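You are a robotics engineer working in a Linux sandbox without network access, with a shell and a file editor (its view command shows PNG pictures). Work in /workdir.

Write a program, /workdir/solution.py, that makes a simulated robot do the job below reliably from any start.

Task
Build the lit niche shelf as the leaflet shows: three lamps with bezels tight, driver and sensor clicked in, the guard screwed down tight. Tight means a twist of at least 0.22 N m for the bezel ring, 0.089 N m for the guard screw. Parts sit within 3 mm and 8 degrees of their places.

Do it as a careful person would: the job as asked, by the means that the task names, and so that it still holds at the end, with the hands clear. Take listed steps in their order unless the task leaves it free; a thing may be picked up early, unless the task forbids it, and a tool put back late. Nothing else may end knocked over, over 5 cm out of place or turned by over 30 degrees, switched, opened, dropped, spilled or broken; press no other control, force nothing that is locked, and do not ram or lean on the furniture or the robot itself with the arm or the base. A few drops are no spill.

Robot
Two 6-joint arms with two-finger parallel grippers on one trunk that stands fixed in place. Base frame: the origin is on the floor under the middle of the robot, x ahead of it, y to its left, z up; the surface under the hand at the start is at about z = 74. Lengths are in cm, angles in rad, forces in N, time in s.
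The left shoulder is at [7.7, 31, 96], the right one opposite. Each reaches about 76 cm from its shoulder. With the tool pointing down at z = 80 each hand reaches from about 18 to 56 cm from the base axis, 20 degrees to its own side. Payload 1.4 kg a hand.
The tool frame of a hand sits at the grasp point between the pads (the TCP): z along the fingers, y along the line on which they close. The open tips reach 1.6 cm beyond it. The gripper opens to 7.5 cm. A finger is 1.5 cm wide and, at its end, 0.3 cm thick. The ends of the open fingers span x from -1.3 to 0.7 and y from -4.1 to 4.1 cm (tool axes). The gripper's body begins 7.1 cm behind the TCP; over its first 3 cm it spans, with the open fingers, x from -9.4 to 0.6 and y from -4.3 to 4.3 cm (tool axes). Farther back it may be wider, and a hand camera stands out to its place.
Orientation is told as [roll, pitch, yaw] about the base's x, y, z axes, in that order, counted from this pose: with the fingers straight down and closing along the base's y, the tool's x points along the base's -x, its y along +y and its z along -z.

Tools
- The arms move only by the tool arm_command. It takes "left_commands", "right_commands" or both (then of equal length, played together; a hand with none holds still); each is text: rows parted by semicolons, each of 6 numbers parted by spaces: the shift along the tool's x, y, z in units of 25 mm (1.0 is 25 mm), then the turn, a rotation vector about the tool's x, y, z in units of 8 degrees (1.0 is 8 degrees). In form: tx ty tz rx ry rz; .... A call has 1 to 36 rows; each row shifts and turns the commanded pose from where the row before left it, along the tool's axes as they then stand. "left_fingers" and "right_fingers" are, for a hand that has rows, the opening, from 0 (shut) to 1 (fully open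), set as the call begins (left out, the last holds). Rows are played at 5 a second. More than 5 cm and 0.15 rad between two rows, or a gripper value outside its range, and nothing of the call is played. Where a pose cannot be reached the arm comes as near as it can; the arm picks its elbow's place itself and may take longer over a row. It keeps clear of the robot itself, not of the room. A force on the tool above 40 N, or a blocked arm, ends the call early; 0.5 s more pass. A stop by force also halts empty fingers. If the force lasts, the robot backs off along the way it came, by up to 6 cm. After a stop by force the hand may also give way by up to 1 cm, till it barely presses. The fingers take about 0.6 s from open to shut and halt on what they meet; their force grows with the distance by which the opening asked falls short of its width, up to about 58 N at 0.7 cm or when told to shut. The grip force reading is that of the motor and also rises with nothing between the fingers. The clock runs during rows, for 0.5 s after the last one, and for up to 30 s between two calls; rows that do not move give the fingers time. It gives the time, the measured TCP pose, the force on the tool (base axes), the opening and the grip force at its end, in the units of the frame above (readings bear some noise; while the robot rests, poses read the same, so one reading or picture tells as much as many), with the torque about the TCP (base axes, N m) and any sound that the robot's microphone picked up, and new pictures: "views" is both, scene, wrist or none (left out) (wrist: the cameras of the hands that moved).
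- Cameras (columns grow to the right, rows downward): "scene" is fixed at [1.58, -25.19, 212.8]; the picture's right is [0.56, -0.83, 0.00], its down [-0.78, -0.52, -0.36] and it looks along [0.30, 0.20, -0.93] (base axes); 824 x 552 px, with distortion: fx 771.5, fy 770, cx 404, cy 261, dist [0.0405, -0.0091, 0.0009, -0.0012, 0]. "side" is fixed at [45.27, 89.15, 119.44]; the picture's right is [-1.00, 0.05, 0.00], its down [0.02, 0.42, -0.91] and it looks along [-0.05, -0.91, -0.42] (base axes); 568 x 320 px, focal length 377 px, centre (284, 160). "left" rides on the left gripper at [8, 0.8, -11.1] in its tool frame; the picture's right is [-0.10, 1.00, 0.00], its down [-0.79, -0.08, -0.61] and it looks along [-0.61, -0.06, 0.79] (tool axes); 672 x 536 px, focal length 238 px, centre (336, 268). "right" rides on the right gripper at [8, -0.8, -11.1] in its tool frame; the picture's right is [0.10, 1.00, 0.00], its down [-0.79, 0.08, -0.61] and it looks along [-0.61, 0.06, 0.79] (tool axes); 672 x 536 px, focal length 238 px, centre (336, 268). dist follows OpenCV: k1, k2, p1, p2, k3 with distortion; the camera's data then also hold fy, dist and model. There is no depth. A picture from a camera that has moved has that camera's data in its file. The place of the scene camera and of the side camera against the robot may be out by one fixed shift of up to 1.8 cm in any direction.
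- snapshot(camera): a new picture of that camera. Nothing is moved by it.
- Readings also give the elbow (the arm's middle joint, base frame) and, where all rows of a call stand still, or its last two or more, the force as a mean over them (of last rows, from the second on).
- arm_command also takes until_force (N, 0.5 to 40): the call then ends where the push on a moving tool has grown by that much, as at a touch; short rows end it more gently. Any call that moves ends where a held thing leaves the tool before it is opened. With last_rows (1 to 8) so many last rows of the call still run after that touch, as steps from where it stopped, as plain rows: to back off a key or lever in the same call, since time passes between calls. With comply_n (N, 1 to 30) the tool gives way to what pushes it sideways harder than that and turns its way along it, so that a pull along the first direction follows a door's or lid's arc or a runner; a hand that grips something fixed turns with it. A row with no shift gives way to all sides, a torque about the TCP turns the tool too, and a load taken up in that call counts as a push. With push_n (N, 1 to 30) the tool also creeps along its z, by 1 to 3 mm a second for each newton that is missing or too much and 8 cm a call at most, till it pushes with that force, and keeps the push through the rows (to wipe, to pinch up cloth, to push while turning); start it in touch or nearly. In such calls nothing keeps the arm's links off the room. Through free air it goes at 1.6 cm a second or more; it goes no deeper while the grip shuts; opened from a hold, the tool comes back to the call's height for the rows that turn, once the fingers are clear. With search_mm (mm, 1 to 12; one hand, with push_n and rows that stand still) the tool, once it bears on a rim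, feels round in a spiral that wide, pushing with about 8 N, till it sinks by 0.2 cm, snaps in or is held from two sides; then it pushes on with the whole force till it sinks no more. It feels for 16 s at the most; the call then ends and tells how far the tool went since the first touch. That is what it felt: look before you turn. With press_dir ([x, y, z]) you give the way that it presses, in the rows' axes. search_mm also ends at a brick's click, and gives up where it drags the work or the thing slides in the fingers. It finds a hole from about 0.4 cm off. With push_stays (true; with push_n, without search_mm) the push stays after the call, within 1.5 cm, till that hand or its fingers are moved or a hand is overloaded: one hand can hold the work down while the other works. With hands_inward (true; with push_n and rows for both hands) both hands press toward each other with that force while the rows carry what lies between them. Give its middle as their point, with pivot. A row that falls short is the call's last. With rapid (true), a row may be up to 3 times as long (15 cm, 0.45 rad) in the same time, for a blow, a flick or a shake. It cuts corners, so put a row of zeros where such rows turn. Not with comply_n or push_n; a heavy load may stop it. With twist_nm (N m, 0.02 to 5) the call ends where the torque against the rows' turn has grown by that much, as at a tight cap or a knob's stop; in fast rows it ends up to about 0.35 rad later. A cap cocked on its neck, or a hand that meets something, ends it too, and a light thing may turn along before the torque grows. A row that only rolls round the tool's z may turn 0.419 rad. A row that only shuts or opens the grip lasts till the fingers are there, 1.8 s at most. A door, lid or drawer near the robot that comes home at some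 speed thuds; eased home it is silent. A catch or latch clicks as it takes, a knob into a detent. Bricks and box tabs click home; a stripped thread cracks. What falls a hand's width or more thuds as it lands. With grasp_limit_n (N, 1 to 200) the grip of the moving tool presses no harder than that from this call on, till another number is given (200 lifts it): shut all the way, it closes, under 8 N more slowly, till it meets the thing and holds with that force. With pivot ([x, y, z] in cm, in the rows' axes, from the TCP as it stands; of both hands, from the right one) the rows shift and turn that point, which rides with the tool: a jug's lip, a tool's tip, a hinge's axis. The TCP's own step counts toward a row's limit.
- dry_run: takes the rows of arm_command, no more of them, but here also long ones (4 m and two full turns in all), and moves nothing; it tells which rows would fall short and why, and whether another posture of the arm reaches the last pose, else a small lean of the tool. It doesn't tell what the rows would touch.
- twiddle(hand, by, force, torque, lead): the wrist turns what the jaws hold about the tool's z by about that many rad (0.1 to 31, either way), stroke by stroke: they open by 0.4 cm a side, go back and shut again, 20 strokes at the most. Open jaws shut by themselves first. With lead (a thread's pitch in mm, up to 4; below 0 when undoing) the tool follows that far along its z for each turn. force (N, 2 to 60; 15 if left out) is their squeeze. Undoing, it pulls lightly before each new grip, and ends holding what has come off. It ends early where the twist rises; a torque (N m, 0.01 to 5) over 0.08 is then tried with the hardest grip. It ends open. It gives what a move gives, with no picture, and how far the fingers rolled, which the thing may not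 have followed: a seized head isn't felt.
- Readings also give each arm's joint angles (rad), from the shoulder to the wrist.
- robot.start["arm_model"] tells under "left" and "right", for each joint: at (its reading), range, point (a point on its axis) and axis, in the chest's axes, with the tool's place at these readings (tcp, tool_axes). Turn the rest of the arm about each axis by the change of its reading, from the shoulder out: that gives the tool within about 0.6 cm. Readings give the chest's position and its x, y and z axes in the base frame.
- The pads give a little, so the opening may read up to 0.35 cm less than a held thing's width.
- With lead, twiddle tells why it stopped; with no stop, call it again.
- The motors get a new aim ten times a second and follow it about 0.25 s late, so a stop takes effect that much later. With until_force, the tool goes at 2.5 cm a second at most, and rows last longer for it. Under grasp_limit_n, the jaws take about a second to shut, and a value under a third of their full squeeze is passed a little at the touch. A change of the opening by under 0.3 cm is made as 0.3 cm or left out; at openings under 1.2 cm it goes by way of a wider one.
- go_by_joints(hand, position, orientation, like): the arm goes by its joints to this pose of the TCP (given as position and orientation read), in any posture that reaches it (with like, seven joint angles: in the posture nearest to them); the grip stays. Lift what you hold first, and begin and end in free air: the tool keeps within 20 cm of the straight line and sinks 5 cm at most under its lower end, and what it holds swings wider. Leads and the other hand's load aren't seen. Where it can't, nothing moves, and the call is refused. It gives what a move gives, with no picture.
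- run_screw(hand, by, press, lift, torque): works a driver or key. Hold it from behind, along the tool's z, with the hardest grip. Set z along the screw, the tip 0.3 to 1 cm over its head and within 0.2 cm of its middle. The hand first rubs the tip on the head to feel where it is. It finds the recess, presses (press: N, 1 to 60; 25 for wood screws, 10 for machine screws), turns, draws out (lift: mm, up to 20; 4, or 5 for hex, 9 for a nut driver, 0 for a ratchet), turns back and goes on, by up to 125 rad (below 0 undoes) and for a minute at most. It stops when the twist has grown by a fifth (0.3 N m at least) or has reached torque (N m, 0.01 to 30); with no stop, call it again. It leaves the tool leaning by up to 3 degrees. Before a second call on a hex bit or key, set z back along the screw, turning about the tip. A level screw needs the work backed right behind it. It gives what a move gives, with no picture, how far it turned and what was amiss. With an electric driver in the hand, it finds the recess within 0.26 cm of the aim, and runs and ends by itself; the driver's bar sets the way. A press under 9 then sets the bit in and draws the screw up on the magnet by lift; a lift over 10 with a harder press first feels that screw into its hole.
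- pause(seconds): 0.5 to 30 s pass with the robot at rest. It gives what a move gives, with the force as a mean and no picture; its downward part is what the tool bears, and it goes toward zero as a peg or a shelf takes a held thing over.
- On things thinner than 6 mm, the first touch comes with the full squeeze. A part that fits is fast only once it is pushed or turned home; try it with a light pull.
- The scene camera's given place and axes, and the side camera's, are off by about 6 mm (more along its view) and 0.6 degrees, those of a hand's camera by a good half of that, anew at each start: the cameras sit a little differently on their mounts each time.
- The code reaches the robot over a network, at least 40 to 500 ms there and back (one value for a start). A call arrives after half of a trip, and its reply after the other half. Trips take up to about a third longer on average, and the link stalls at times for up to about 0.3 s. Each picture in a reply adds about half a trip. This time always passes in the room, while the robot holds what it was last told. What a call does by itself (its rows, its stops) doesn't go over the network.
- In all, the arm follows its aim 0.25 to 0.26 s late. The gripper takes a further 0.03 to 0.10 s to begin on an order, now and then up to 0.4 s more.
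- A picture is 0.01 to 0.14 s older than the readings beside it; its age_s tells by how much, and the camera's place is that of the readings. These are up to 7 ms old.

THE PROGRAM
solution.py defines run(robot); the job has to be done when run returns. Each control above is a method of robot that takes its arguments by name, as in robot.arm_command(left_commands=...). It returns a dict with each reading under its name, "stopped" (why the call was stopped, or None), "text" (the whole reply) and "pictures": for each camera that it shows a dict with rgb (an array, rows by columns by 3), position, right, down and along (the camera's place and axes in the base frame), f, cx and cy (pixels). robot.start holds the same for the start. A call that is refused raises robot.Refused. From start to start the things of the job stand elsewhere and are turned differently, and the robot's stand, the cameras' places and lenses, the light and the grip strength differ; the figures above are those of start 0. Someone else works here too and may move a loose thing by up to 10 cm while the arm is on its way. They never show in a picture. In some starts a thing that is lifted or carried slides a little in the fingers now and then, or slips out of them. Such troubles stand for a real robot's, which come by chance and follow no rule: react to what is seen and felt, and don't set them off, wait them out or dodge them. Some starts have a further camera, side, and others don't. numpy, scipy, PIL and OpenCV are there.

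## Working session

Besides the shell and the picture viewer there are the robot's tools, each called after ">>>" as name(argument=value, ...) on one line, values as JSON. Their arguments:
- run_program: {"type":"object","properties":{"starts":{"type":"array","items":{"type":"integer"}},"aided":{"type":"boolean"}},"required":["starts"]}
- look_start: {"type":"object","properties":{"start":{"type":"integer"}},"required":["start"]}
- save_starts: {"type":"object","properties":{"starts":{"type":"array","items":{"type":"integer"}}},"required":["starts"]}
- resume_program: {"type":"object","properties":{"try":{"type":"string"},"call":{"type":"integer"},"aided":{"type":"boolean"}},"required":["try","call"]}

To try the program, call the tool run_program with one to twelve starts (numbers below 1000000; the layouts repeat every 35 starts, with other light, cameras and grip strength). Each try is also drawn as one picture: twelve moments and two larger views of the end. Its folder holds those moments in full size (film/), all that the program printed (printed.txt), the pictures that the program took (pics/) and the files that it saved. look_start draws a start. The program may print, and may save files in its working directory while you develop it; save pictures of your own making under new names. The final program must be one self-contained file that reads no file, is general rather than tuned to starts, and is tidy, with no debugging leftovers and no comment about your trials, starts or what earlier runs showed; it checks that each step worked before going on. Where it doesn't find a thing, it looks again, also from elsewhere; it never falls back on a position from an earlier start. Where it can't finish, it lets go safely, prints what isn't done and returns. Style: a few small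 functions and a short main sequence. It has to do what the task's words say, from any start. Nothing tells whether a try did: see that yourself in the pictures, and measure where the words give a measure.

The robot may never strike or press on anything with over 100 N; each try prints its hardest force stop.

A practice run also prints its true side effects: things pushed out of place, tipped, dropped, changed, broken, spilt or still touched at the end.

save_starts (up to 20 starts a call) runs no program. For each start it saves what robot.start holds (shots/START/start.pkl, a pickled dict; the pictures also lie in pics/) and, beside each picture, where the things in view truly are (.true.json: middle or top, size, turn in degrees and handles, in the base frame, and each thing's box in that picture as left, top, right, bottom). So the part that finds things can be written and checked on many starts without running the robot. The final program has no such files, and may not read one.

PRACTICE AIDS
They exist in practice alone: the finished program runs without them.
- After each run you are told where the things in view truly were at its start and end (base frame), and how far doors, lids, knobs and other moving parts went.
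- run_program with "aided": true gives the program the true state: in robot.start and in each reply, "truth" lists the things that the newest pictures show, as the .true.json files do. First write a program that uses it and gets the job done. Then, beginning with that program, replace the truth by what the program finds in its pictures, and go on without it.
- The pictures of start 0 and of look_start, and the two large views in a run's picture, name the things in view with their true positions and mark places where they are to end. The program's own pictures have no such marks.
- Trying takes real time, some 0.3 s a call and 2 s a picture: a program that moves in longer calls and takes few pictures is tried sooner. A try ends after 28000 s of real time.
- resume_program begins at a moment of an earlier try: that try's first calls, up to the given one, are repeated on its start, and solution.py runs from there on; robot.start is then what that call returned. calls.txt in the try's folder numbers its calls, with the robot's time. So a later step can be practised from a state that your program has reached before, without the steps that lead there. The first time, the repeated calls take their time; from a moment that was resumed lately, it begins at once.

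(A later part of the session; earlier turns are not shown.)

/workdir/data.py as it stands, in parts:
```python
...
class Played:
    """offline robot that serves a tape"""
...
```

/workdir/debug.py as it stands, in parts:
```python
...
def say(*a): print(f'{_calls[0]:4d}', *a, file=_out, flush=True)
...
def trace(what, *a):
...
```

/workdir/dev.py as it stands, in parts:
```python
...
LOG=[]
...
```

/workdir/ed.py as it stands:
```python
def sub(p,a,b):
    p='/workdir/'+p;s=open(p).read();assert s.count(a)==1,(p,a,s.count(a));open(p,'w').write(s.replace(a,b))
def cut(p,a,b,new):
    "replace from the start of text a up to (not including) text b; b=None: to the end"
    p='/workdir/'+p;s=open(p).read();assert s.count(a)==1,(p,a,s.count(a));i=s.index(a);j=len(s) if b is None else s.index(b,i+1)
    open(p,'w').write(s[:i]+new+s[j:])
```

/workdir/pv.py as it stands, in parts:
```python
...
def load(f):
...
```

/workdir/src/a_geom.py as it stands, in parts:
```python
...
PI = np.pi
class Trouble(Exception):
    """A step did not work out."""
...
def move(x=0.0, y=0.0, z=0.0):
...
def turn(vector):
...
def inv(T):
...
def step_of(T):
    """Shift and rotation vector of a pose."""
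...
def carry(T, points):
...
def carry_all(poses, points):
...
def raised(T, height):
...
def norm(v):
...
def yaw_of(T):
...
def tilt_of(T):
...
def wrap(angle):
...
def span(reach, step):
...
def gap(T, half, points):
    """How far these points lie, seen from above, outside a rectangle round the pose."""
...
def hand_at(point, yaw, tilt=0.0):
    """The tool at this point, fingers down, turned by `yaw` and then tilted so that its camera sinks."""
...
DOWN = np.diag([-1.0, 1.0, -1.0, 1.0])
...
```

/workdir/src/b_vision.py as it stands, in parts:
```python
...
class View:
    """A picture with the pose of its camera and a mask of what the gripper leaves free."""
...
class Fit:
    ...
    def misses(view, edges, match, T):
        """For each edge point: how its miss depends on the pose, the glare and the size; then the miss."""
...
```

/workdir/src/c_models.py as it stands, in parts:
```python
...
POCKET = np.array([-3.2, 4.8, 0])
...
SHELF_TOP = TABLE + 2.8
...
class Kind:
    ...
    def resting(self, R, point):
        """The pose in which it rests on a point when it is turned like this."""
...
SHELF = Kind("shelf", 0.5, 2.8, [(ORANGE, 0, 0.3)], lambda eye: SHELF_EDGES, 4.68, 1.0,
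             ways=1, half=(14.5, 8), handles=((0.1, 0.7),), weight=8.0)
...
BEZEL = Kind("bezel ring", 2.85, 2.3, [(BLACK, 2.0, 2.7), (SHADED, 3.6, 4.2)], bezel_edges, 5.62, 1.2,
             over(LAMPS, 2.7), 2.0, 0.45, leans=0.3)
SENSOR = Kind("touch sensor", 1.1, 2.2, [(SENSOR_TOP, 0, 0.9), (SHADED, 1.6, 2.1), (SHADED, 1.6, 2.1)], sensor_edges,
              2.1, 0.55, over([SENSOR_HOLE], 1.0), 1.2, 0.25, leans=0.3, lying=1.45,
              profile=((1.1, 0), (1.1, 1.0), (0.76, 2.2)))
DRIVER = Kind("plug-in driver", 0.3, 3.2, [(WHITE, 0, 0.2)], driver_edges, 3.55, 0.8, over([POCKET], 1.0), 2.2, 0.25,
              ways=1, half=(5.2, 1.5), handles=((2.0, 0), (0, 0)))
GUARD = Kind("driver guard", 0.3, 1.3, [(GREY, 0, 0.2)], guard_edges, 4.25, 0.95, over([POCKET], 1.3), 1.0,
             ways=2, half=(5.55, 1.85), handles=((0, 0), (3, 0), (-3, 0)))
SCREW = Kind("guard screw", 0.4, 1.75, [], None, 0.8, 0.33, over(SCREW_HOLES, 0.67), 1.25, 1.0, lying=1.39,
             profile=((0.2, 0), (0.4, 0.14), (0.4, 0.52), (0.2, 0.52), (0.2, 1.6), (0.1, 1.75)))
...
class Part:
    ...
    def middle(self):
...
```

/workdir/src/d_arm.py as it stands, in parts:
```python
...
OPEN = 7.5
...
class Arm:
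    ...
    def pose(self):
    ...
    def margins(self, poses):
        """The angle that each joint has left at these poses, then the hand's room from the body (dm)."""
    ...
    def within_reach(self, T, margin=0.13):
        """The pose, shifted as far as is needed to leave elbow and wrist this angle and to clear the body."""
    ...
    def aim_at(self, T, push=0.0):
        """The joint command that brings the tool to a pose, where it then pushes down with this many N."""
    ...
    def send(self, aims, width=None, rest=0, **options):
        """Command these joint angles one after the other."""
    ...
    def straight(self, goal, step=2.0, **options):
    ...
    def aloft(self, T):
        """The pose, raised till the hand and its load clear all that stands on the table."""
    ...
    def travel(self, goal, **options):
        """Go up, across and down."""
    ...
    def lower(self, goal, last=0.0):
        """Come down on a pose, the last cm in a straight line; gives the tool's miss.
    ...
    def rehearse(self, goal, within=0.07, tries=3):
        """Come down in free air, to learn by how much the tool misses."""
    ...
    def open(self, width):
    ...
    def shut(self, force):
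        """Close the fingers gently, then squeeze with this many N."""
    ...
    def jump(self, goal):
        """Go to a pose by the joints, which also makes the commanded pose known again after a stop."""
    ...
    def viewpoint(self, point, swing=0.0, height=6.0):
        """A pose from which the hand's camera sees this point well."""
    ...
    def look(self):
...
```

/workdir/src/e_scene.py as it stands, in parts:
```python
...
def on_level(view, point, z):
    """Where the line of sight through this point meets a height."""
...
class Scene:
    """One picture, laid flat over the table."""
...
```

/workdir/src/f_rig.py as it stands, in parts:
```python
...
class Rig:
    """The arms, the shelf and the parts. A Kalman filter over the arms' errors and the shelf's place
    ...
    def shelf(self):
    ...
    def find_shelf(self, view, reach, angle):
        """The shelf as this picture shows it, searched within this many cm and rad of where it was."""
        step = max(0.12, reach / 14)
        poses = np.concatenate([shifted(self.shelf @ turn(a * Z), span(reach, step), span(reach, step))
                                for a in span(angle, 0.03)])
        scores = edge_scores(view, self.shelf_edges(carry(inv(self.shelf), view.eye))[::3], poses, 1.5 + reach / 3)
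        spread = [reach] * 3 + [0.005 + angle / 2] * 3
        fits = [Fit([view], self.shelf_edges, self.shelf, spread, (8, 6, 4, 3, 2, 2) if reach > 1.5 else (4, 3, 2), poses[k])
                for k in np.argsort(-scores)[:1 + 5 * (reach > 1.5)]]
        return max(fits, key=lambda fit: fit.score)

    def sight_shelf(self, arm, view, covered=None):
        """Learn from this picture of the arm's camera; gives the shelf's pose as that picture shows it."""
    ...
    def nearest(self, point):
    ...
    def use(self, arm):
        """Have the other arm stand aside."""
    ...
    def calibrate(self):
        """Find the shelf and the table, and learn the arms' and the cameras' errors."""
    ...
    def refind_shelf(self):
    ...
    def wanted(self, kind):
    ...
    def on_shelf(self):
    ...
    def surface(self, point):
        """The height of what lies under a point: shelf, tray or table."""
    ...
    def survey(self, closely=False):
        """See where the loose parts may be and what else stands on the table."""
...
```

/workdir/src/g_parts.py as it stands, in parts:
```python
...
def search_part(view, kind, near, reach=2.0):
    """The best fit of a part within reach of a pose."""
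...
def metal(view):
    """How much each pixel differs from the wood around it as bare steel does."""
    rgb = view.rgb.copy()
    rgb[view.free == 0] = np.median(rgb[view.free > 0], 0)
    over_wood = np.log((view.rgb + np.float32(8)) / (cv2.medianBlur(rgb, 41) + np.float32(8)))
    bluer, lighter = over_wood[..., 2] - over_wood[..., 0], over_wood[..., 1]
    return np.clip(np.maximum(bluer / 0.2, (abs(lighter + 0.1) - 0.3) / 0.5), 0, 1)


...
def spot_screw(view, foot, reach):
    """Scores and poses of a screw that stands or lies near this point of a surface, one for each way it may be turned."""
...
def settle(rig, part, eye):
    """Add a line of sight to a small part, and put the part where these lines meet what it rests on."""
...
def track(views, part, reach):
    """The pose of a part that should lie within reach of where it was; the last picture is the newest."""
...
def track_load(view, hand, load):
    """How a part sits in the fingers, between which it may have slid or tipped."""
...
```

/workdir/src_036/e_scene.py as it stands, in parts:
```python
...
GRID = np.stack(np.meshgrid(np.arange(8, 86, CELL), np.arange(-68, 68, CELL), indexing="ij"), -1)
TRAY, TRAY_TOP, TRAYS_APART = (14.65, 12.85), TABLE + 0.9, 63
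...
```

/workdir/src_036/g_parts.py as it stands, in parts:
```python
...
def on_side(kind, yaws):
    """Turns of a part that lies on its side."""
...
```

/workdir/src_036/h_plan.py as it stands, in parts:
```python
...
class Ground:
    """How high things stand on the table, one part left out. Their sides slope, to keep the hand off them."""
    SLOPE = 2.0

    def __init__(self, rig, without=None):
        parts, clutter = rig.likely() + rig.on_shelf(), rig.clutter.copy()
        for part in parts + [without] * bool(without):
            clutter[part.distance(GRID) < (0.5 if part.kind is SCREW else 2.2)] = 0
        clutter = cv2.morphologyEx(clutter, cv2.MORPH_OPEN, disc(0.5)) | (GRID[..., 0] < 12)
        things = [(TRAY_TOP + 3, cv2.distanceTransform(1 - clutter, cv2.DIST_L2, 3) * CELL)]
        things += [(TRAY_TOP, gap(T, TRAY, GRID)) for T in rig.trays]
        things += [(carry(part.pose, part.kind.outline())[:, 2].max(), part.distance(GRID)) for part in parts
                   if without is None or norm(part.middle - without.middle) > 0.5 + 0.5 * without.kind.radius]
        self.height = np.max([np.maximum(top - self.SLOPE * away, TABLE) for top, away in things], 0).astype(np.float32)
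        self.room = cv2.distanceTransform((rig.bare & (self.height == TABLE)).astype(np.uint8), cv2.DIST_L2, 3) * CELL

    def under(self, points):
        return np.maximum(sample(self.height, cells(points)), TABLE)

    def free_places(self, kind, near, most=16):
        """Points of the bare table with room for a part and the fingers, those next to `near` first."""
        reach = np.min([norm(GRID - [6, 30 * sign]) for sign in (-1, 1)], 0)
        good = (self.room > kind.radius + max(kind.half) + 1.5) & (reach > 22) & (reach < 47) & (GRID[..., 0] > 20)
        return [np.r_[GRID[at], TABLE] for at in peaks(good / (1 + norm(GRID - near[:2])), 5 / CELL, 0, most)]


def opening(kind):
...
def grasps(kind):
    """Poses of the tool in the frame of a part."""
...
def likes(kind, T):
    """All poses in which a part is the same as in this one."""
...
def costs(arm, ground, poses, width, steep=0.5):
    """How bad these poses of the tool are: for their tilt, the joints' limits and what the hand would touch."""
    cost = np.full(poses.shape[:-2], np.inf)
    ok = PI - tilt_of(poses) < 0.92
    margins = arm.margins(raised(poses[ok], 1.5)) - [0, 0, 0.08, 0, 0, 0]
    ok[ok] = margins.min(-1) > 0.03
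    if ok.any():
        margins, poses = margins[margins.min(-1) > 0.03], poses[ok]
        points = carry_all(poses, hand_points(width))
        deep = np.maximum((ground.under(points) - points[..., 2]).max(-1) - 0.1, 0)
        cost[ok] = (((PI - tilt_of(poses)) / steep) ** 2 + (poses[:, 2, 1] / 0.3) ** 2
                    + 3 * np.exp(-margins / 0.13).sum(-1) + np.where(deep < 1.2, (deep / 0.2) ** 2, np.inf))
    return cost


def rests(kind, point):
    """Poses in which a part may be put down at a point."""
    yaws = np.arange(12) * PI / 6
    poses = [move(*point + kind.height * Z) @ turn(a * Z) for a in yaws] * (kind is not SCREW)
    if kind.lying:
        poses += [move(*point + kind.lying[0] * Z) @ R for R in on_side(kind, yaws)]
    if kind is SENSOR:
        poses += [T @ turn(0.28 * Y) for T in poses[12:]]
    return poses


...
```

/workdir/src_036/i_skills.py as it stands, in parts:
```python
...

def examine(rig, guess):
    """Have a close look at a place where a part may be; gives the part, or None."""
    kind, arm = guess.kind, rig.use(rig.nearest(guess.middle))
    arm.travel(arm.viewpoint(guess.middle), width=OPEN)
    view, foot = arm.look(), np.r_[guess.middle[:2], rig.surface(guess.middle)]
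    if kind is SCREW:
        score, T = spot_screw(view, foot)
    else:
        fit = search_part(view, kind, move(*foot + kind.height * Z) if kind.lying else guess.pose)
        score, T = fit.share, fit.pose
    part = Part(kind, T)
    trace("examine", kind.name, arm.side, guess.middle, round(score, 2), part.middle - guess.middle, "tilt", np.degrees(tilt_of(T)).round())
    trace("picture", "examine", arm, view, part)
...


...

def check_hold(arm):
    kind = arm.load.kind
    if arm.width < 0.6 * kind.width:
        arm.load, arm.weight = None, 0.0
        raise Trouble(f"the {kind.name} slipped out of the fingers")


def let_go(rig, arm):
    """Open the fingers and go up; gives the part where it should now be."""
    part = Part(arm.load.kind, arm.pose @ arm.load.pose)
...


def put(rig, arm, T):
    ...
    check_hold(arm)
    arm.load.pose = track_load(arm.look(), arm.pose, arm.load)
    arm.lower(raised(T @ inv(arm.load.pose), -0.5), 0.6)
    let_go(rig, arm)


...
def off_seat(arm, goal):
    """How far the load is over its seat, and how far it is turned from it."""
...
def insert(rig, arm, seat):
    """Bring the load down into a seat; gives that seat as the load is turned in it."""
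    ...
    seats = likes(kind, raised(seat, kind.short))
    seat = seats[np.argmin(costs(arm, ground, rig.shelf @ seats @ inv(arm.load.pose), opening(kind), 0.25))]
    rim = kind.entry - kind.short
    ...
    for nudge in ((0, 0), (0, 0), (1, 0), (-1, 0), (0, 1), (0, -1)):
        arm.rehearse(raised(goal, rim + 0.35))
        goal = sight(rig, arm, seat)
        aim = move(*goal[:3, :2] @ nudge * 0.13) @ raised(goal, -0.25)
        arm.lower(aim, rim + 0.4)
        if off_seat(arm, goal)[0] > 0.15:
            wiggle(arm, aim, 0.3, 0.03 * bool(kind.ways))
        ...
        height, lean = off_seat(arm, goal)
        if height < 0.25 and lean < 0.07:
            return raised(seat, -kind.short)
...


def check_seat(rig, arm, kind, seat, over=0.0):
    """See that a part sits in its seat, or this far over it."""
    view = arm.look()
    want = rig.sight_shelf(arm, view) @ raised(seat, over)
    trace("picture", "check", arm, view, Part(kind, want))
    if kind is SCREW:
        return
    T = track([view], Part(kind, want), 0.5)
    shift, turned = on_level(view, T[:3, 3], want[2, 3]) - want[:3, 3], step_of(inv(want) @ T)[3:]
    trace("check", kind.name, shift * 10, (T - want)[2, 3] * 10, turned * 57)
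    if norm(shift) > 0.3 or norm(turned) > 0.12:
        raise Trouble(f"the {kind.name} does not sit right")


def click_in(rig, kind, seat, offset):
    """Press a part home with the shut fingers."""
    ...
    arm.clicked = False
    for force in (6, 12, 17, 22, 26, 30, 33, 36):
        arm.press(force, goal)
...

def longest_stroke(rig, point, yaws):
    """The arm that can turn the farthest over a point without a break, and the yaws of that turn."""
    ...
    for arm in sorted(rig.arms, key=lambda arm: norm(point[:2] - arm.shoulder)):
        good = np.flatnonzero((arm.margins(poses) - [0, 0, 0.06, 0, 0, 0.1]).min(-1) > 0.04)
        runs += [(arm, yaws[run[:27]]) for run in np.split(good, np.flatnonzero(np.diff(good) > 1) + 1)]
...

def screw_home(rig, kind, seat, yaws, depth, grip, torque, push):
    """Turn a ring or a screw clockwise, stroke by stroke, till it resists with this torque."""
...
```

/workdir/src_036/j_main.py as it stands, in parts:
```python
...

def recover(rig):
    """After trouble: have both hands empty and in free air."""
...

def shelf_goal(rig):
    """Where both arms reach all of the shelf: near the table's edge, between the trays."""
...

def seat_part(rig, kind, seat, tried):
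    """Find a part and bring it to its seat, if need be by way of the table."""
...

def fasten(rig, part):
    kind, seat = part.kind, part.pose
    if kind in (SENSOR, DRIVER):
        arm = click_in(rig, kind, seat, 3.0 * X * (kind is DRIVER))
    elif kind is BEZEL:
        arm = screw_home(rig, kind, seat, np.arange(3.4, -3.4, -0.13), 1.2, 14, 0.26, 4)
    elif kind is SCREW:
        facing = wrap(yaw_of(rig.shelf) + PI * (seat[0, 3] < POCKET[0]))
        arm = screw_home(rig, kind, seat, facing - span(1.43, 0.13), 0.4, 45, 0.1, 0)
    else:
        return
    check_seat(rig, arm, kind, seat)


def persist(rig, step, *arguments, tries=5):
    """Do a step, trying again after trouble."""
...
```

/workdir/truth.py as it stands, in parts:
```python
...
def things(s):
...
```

View /workdir/v/a.png

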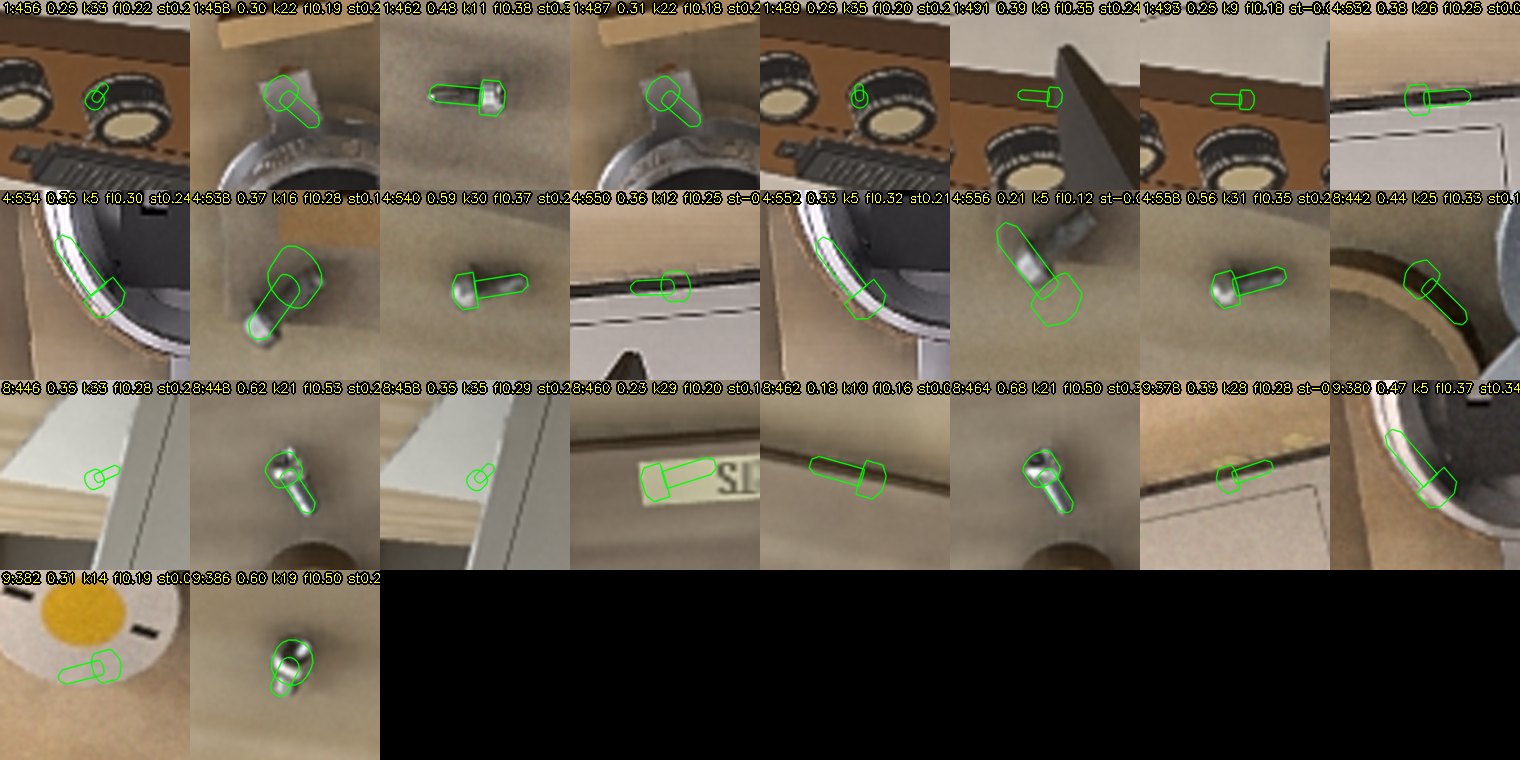

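```bash
cd /workdir; python3 - <<'E'
from ed import *
p='src/g_parts.py'
sub(p,'''np.clip(np.maximum(bluer / 0.2, (abs(lighter + 0.1) - 0.3) / 0.5), 0, 1)''','''np.clip(np.maximum(bluer / 0.2, (abs(lighter + 0.1) - 0.3) / 0.5 + 5 * np.minimum(bluer, 0)), 0, 1)''')

p='src/h_plan.py'
sub(p,'SLOPE = 2.0','SLOPE = 1.6')
sub(p,'''[(TRAY_TOP + 3, cv2''','''[(TRAY_TOP + 3.5, cv2''')
sub(p,'''        things += [(TRAY_TOP, gap(T, TRAY, GRID)) for T in rig.trays]
''','''        for T, holders in zip(rig.trays, HOLDERS):
            things.append((TRAY_TOP, gap(T, TRAY, GRID)))
            things += [(TRAY_TOP + at[2], np.maximum(gap(T @ move(*at), half, GRID) - r, 0)) for at, half, r in holders]
''')
sub(p,'''- [0, 0, 0.08, 0, 0, 0]''','''- [0, 0, 0.08, 0, 0, 0, 0]''')
cut(p,'def rests(kind',None,'''def fitting_costs(rig, arm, ground, poses, kind):
    """The same for poses at a seat, where the hand should be upright and its camera over the shelf."""
    blind = gap(rig.shelf, (11, 4.5), carry_all(poses, np.array([[6.0, 0, 0]]))[..., 0, :])
    return costs(arm, ground, poses, opening(kind), 0.25) + (blind / 5) ** 2 * (kind is not SHELF)


def rests(kind, point):
    """Poses in which a part may be put down at a point. From the steepest of its tilts the sensor falls on its side."""
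    tilts = {SCREW: [kind.lying], SENSOR: [0, kind.lying, 1.85, PI]}.get(kind, [0])
    return [kind.resting(R, point) for tilt in tilts for R in kind.on_side(12, tilt)]


def plan(rig, part, seat):
    """The arm and the grasp for a part, and where to put it down first if it can't go straight to its seat.

    `seat` is in the base frame; with None the part only goes out of the way.
    """
    kind, ground, width = part.kind, Ground(rig, part), opening(part.kind)
    if not kind.ways and abs(part.pose[2, 2]) < 0.999:
        part.pose = part.pose @ turn(np.arctan2(-part.pose[2, 1], -part.pose[2, 0]) * Z)
    holds = grasps(kind)
    hands = part.pose @ holds
    again = sum(6 * (norm((hands - T)[:, :3, :3].reshape(-1, 9)) < 0.6) * (norm((hands - T)[:, :3, 3]) < 1.5) for T in rig.misses)
    take = np.array([costs(arm, ground, hands, width) + again for arm in rig.arms])
    give = np.zeros_like(take)
    if seat is not None:
        ends = likes(kind, raised(seat, kind.short))[:, None] @ holds
        give = np.array([fitting_costs(rig, arm, ground, ends, kind).min(0) for arm in rig.arms])
    total, stages = (take + give + (np.inf if seat is None else 0))[:, None], [None]
    if total.min() > 6 and kind is not SHELF:
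        near = np.array([30, 50 * np.sign(part.pose[1, 3])]) if seat is None else rig.shelf[:2, 3]
        stages += [T for point in ground.free_places(kind, near) for T in rests(kind, point)]
    if len(stages) > 1:
        put, ahead = np.array([costs(arm, ground, np.array(stages[1:])[:, None] @ holds, width) for arm in rig.arms]), give
        for _ in range(3):
            later = (put + ahead[:, None]).min((0, 2))[:, None] + 4
            ahead = np.minimum(give, (put + later).min(1))
        total = np.concatenate([total, take[:, None] + put + later], 1)
    a, s, g = np.unravel_index(np.argmin(total), total.shape)
    trace("plan", kind.name, part.pose[:3, 3], "tilt", np.degrees(tilt_of(part.pose)).round(), rig.arms[a].side, "direct",
          total[:, 0].min().round(1), "best", total.min().round(1), "take", take[a, g].round(1), "hand tilt",
          np.degrees(PI - tilt_of(part.pose @ holds[g])).round(), None if s == 0 else (stages[s][:3, 3], np.degrees(tilt_of(stages[s])).round()))
    if np.isinf(total.min()):
        raise Trouble(f"no hand can take the {kind.name} where it lies")
    return rig.arms[a], holds[g], stages[s]
''')

p='src/i_skills.py'
cut(p,'def examine(rig','def check_hold(','''def examine_screw(rig, arm, point):
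    """A screw near this point as two pictures show it, with its score."""
    sights = []
    for swing, reach in ((-0.4, 2.4), (0.4, 1.4)):
        arm.travel(arm.viewpoint(point, swing), width=OPEN)
        view = arm.look()
        sights.append((view.eye, spot_screw(view, np.r_[point[:2], rig.surface(point)], reach)))
        score, T = max(sights[-1][1], key=lambda match: match[0])
        trace("picture", "examine", arm, view, Part(SCREW, T))
        point = Part(SCREW, T).middle
        if score < 0.3:
            return score, Part(SCREW, T)
    scores = np.mean([[score for score, _ in matches] for _, matches in sights], 0)
    part = Part(SCREW, None)
    for eye, matches in sights:
        part.pose = matches[np.argmax(scores)][1]
        settle(rig, part, eye)
    return scores.max(), part


def examine(rig, guess):
    """Have a close look at a place where a part may be; gives the part, or None."""
    kind, arm = guess.kind, rig.use(rig.nearest(guess.middle))
    if kind is SCREW:
        score, part = examine_screw(rig, arm, guess.middle)
    else:
        arm.travel(arm.viewpoint(guess.middle), width=OPEN)
        view, foot = arm.look(), np.r_[guess.middle[:2], rig.surface(guess.middle)]
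        fit = search_part(view, kind, kind.resting(move(), foot) if kind.lying else guess.pose)
        score, part = fit.share, Part(kind, fit.pose)
        trace("picture", "examine", arm, view, part)
        if kind.lying:
            settle(rig, part, view.eye)
    trace("examine", kind.name, arm.side, guess.middle, round(score, 2), part.middle - guess.middle, "tilt", np.degrees(tilt_of(part.pose)).round())
    done = any(other.kind is kind and norm(other.middle - part.middle) < 1.5 for other in rig.on_shelf())
    return part if score > (0.4 if kind is SCREW else 0.7) and not done else None


def find(rig, kind):
    """The loose parts of a kind, one after the other, each seen from close by."""
    for closely in (False, True):
        rig.survey(closely)
        for guess in [part for part in rig.strays + rig.loose if part.kind is kind]:
            rig.strays = [part for part in rig.strays if part is not guess]
            part = examine(rig, guess)
            if part:
                yield part


def follow(rig, arm, part, views, reach):
    """Take one more picture of a part and correct its pose."""
    views.append(arm.look())
    trace("picture", "high" if len(views) == 1 else "hover", arm, views[-1], part)
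    if part.kind is SHELF:
        part.pose = rig.sight_shelf(arm, views[-1])
    else:
        part.pose = track(views, part, reach)
    if part.kind.lying:
        settle(rig, part, views[-1].eye)


def pick(rig, arm, part, grasp):
    kind, views, hover = part.kind, [], part.kind.depth + 0.7
    rig.use(arm).travel(arm.within_reach(raised(part.pose @ grasp, kind.depth + 4)), width=opening(kind))
    follow(rig, arm, part, views, 1.4)
    arm.rehearse(raised(part.pose @ grasp, hover), within=0.1, tries=2)
    if kind is not SHELF:
        follow(rig, arm, part, views, 0.6)
        rig.strays.insert(0, part)
    goal, graze = part.pose @ grasp, 0.15 * (kind is SCREW and part.pose[2, 2] < 0.7)
    rig.misses.append(goal)
    miss = arm.lower(raised(goal, -graze), hover)
    trace("lowered", miss * [10, 10, 10, 57, 57, 57])
    if miss[2] > 0.4 + graze:
        raise Trouble(f"the fingers met something beside the {kind.name}")
    held = move(*carry(inv(arm.pose), goal[:3, 3]) * [1, 0, 1]) @ inv(grasp)
    arm.shut(45 if kind in (SCREW, SHELF) else 30)
    trace("shut", arm.width, arm.squeeze)
    if abs(arm.width - kind.width) > 0.2 + 0.02 * kind.width:
        raise Trouble(f"the fingers did not get the {kind.name}")
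    arm.load, arm.weight = Part(kind, held), kind.weight
    rig.strays = [other for other in rig.strays if other is not part]
    rig.misses.pop()


''')
cut(p,'def check_hold(','def let_go(','''def check_hold(arm):
    if arm.width < 0.6 * arm.load.kind.width:
        raise Trouble(f"the {arm.load.kind.name} slipped out of the fingers")


''')
sub(p,'''    arm.load.pose = track_load(arm.look(), arm.pose, arm.load)
    arm.lower(raised(T @ inv(arm.load.pose), -0.5), 0.6)
''','''    arm.lower(raised(T @ inv(arm.load.pose), -0.4), 1.0)
''')
sub(p,'''    seat = seats[np.argmin(costs(arm, ground, rig.shelf @ seats @ inv(arm.load.pose), opening(kind), 0.25))]''',
'''    seat = seats[np.argmin(fitting_costs(rig, arm, ground, rig.shelf @ seats @ inv(arm.load.pose), kind))]''')
sub(p,'''raised(goal, rim + 0.35))''','''raised(goal, rim + 0.5))''')
sub(p,'''arm.lower(aim, rim + 0.4)''','''arm.lower(aim, rim + 0.55)''')
sub(p,'''        if off_seat(arm, goal)[0] > 0.15:''','''        if off_seat(arm, goal)[0] > 0.2:''')
sub(p,'''height < 0.25 and''','''height < 0.3 and''')
cut(p,'def check_seat(','def click_in(','''def check_seat(rig, arm, kind, seat, over=0.0):
    """See that a part sits in its seat, or this far over it."""
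    view = arm.look()
    want = rig.sight_shelf(arm, view, Part(kind, rig.shelf @ raised(seat, over))) @ raised(seat, over)
    view.pose = arm.pose @ arm.mount
    trace("picture", "check", arm, view, Part(kind, want))
    T = track([view], Part(kind, want), 0.5)
    shift, turned = on_level(view, T[:3, 3], want[2, 3]) - want[:3, 3], step_of(inv(want) @ T)[3:]
    trace("check", kind.name, shift * 10, (T - want)[2, 3] * 10, turned * 57)
    if kind is not SCREW and (norm(shift) > 0.3 or norm(turned) > 0.12):
        raise Trouble(f"the {kind.name} does not sit right")


''')
sub(p,'''(6, 12, 17, 22, 26, 30, 33, 36):''','''(8, 15, 21, 26, 30, 34, 38, 41, 44, 47, 50):''')
sub(p,'''- [0, 0, 0.06, 0, 0, 0.1])''','''- [0, 0, 0.06, 0, 0, 0.1, 0])''')

p='src/j_main.py'
cut(p,'def recover(rig):','def shelf_goal(','''def clear_hand(rig, arm):
    """Bring a hand into free air, and put down what it still holds."""
    if arm.load and arm.width < 0.6 * arm.load.kind.width:
        lost = Part(arm.load.kind, arm.pose @ arm.load.pose)
        rig.strays.insert(0, Part(lost.kind, lost.kind.resting(turn(yaw_of(lost.pose) * Z), np.r_[lost.middle[:2], rig.surface(lost.middle)])))
        arm.load, arm.weight = None, 0.0
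    if arm.load and arm.load.kind is SHELF:
        arm.straight(raised(arm.pose, SHELF_TOP - 0.5 - (arm.pose @ arm.load.pose)[2, 3]), step=0.5, rest=2)
        let_go(rig, arm)
    if not arm.load:
        arm.open(min(arm.width + 1.5, OPEN))
    arm.straight(arm.within_reach(raised(arm.pose, 4)), step=1.0)
    arm.jump(arm.aloft(arm.pose))
    if arm.load:
        kind, ground = arm.load.kind, Ground(rig)
        places = np.array([T for point in ground.free_places(kind, arm.pose[:3, 3]) for T in rests(kind, point)])
        put(rig, arm, places[np.argmin(costs(arm, ground, places @ inv(arm.load.pose), opening(kind)))])


def recover(rig):
    """After trouble: have both hands empty and parked, and see whether the shelf has moved."""
    for _ in range(3):
        try:
            for arm in rig.arms:
                if not arm.parked:
                    clear_hand(rig, arm)
            return rig.refind_shelf()
        except Trouble as trouble:
            trace("TROUBLE in recovery", trouble)


''')
cut(p,'def seat_part(','def fasten(','''def choose(rig, kind, seat):
    """A loose part that a hand can take, with the plan for it."""
    trouble = Trouble(f"no loose {kind.name} is in sight")
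    for part in find(rig, kind):
        try:
            return part, *plan(rig, part, rig.shelf @ seat)
        except Trouble as out_of_reach:
            trouble = out_of_reach
    raise trouble


def seat_part(rig, kind, seat):
    """Find a part and bring it to its seat, if need be by way of the table."""
    for _ in range(5):
        part, arm, grasp, stage = choose(rig, kind, seat)
        pick(rig, arm, part, grasp)
        if stage is None:
            break
        put(rig, arm, stage)
    else:
        raise Trouble(f"the {kind.name} can't be turned the right way up")
    seat = insert(rig, arm, seat)
    part = let_go(rig, arm)
    check_seat(rig, arm, kind, seat, kind.short)
    rig.strays = [other for other in rig.strays if other is not part]
    rig.fitted.append(Part(kind, seat))


''')
E
sed -n '/def survey/,$p' src/f_rig.py | head -5; grep -n "Part(" src/*.py | grep -c .
```

```text
    def survey(self, closely=False):
        """See where the loose parts may be and what else stands on the table."""
        scene, found = self.scene(), []
        shelf, *fitted = self.on_shelf()
        where = carry(inv(self.edge), level(TABLE))[..., 0] > 0.5
20
```

```bash
cd /workdir; python3 - <<'E'
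from ed import *
sub('src/f_rig.py','spread = [reach] * 3 + [0.005 + angle / 2] * 3','spread = [reach / 3] * 3 + [angle / 3] * 3')
p='src/i_skills.py'
cut(p,'def screw_home(',None,'''class Wrench:
    """A hand that turns a ring or a screw clockwise, stroke by stroke, with its fingers this far down the part's sides."""

    def __init__(self, rig, part, yaws, depth):
        self.kind, self.width, tool = part.kind, min(part.kind.width * 1.25 + 0.5, OPEN), (1.55 - depth) * Z
        self.arm, yaws = longest_stroke(rig, carry(rig.shelf @ part.pose, tool), yaws)
        arm = rig.use(self.arm)
        arm.travel(hand_at(carry(rig.shelf @ part.pose, tool + 3 * Z), yaws[len(yaws) // 2]), width=self.width)
        covered = Part(part.kind, rig.shelf @ raised(part.pose, part.kind.short))
        self.point, self.yaws = carry(rig.sight_shelf(arm, arm.look(), covered) @ part.pose, tool), yaws
        start, hover = hand_at(self.point, yaws[0]), depth + part.kind.short + 0.5
        arm.travel(raised(start, 3))
        arm.rehearse(raised(start, hover), within=0.1, tries=2)
        arm.lower(start, hover)
        self.turned = 0.0

    def stroke(self, grip, push, **stop):
        """Grip, turn, let go and come back; gives the angle at which the twist stopped it, or None."""
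        arm, stalled = self.arm, False
        arm.shut(grip)
        trace("stroke", round(self.turned, 1), arm.width, arm.squeeze, (arm.pose[:3, 3] - self.point) * 10, arm.reply[arm.side + "_ft_torque"])
        if abs(arm.width - self.kind.width) > 0.25:
            raise Trouble(f"the fingers did not get the {self.kind.name}")
        try:
            arm.send([arm.aim_at(hand_at(self.point, yaw), push) for yaw in self.yaws], **stop)
        except Stopped:
            stalled = "torque" in (arm.reply["stopped"] or "")
        done = int(np.argmin(abs(wrap(self.yaws - yaw_of(arm.pose @ DOWN)))))
        trace("     end", round(self.yaws[0] - self.yaws[done], 1), arm.width, arm.squeeze, (arm.pose[:3, 3] - self.point) * 10, arm.reply[arm.side + "_ft_torque"])
        back = np.r_[self.yaws[done], self.yaws[done], self.yaws[done::-1]]
        arm.send([arm.aim_at(hand_at(self.point, yaw)) for yaw in back], width=self.width)
        self.turned += self.yaws[0] - self.yaws[done]
        return self.yaws[0] - self.yaws[done] if stalled else None

    def leave(self):
        self.arm.straight(raised(self.arm.pose, 4), step=1.0)
        self.arm.jump(raised(self.arm.pose, 0.5))


def tighten_bezel(rig, part):
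    wrench, stalls = Wrench(rig, part, np.arange(3.4, -3.4, -0.13), 1.2), 0
    while stalls < 2:
        if wrench.turned > 32:
            raise Trouble("the bezel ring does not get tight")
        stalls = 0 if wrench.stroke(26, 4, twist_nm=0.33) is None else stalls + 1
    return wrench


def tighten_screw(rig, part):
    facing = wrap(yaw_of(rig.shelf) + PI * (part.pose[0, 3] < POCKET[0]))
    wrench = Wrench(rig, part, facing - span(1.43, 0.13), 0.5)
    while wrench.turned < 44:
        wrench.stroke(45, 2)
    return wrench
''')
p='src/j_main.py'
cut(p,'def fasten(','def persist(','''def fasten(rig, part):
    kind, seat = part.kind, part.pose
    if kind in (SENSOR, DRIVER):
        arm = click_in(rig, kind, seat, 3.0 * X * (kind is DRIVER))
    else:
        wrench = tighten_bezel(rig, part) if kind is BEZEL else tighten_screw(rig, part)
        experiment(rig, part, wrench)
        wrench.leave()
        arm = wrench.arm
    check_seat(rig, arm, kind, seat)


''')
E
cat > y1.py <<'E'
def stage(rig, name, step, *a, **k):
    t = max(arm.reply['time_s'] for arm in rig.arms); say('=====', name, 'at', round(t))
    try: persist(rig, step, *a, **k); say('##', name, 'OK', round(max(arm.reply['time_s'] for arm in rig.arms) - t)); return True
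    except Trouble as e: say('##', name, 'FAILED', e); return False
def job(robot, kinds, most=3, tries=3):
    rig = Rig(robot); RIG.append(rig); rig.calibrate()
    if not stage(rig, 'shelf', move_shelf, tries=2): return
    for kind in kinds:
        for n, seat in enumerate(kind.seats[:most]):
            if stage(rig, f'{kind.name.split()[-1]}{n}', seat_part, kind, seat, tries=tries):
                if kind.short: stage(rig, f'fasten', fasten, rig.fitted[-1], tries=2)
            elif kind is not SCREW and kind is not SENSOR: return
    rig.use(None)
def experiment(rig, part, wrench): pass
E
cat y1.py - > y2.py <<'E'
def experiment(rig, part, wrench):
    if part.kind is SCREW:
        for grip, tw in ((45, .09), (45, .09), (200, None), (200, None), (200, .09), (200, .12), (200, .15), (200, .2)):
            say('test', grip, tw, wrench.stroke(grip, 2, **({'twist_nm': tw} if tw else {})))
_insert = insert
def insert(rig, arm, seat):
    out = _insert(rig, arm, seat)
    if arm.load.kind is SCREW and rig.wanted(SCREW) == 1:
        here = arm.pose
        arm.send([], width=0, rest=3, grasp_limit_n=6); say('light', arm.width, arm.squeeze)
        try:
            for z in (.3, .6, .9, 1.2, 1.6):
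                arm.send([arm.aim_at(raised(here, z))], rest=1); say('pull', z, (arm.pose - here)[:3, 3] * 10, arm.width, arm.squeeze, arm.reply[arm.side + '_contact_force'])
            trace('picture', 'pulled', arm, arm.look(), Part(SCREW, arm.pose @ arm.load.pose))
            arm.shut(45)
            if arm.width > .6: arm.lower(raised(here, -.2), 1.0)
        except Stopped: arm.open(2)
    return out
def run(robot): job(robot, [DRIVER, GUARD, SCREW], 2, 3)
E
./b.sh y2.py; cat > t53.py <<'E'
from data import *
import time
r=Played('036_start1');t=time.time()
rig=Rig(r)
a=rig.arms[0];print(a.margins(hand_at([24,10,79],2.5)),a.within_reach(hand_at([18,10,79],2.5))[:3,3])
try: rig.calibrate()
except AssertionError as e: print(e)
print(rig.shelf,time.time()-t)
rig.scene=lambda:Scene(View(r.start['pictures']['scene']));rig.survey()
for k,T in ((SENSOR,SENSOR.resting(turn(PI*X),np.array([50.3,-47.8,74]))),(SCREW,SCREW.resting(SCREW.on_side(5)[1],np.array([45,-47.8,74]))),(BEZEL,move(40,-40,77.2))):
    t=time.time();plan(rig,Part(k,T),rig.shelf@k.seats[0]);print(LOG[-1],time.time()-t)
E
python3 t53.py
```

```text
[ 1.704  1.691  0.542  1.055  1.527 -0.854 -0.305] [26.8 10.  83.4]
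[[ 0.065  0.998  0.    36.092]
 [-0.998  0.065  0.     4.693]
 [ 0.     0.     1.    76.8  ]
 [ 0.     0.     0.     1.   ]] 3.75723934173584
('plan', 'touch sensor', array([ 50.3, -47.8,  74. ]), 'tilt', np.float64(180.0), 'right', 'direct', np.float64(inf), 'best', np.float64(20.0), 'take', np.float64(1.6), 'hand tilt', np.float64(36.0), (array([ 35.471, -42.916,  75.057]), np.float64(106.0))) 2.838583469390869
('plan', 'guard screw', array([ 45.266, -46.981,  74.487]), 'tilt', np.float64(80.0), 'right', 'direct', np.float64(10.2), 'best', np.float64(10.2), 'take', np.float64(2.6), 'hand tilt', np.float64(44.0), None) 0.8230676651000977
('plan', 'bezel ring', array([ 40. , -40. ,  77.2]), 'tilt', np.float64(0.0), 'right', 'direct', np.float64(0.7), 'best', np.float64(0.7), 'take', np.float64(0.0), 'hand tilt', np.float64(0.0), None) 0.4160642623901367
```

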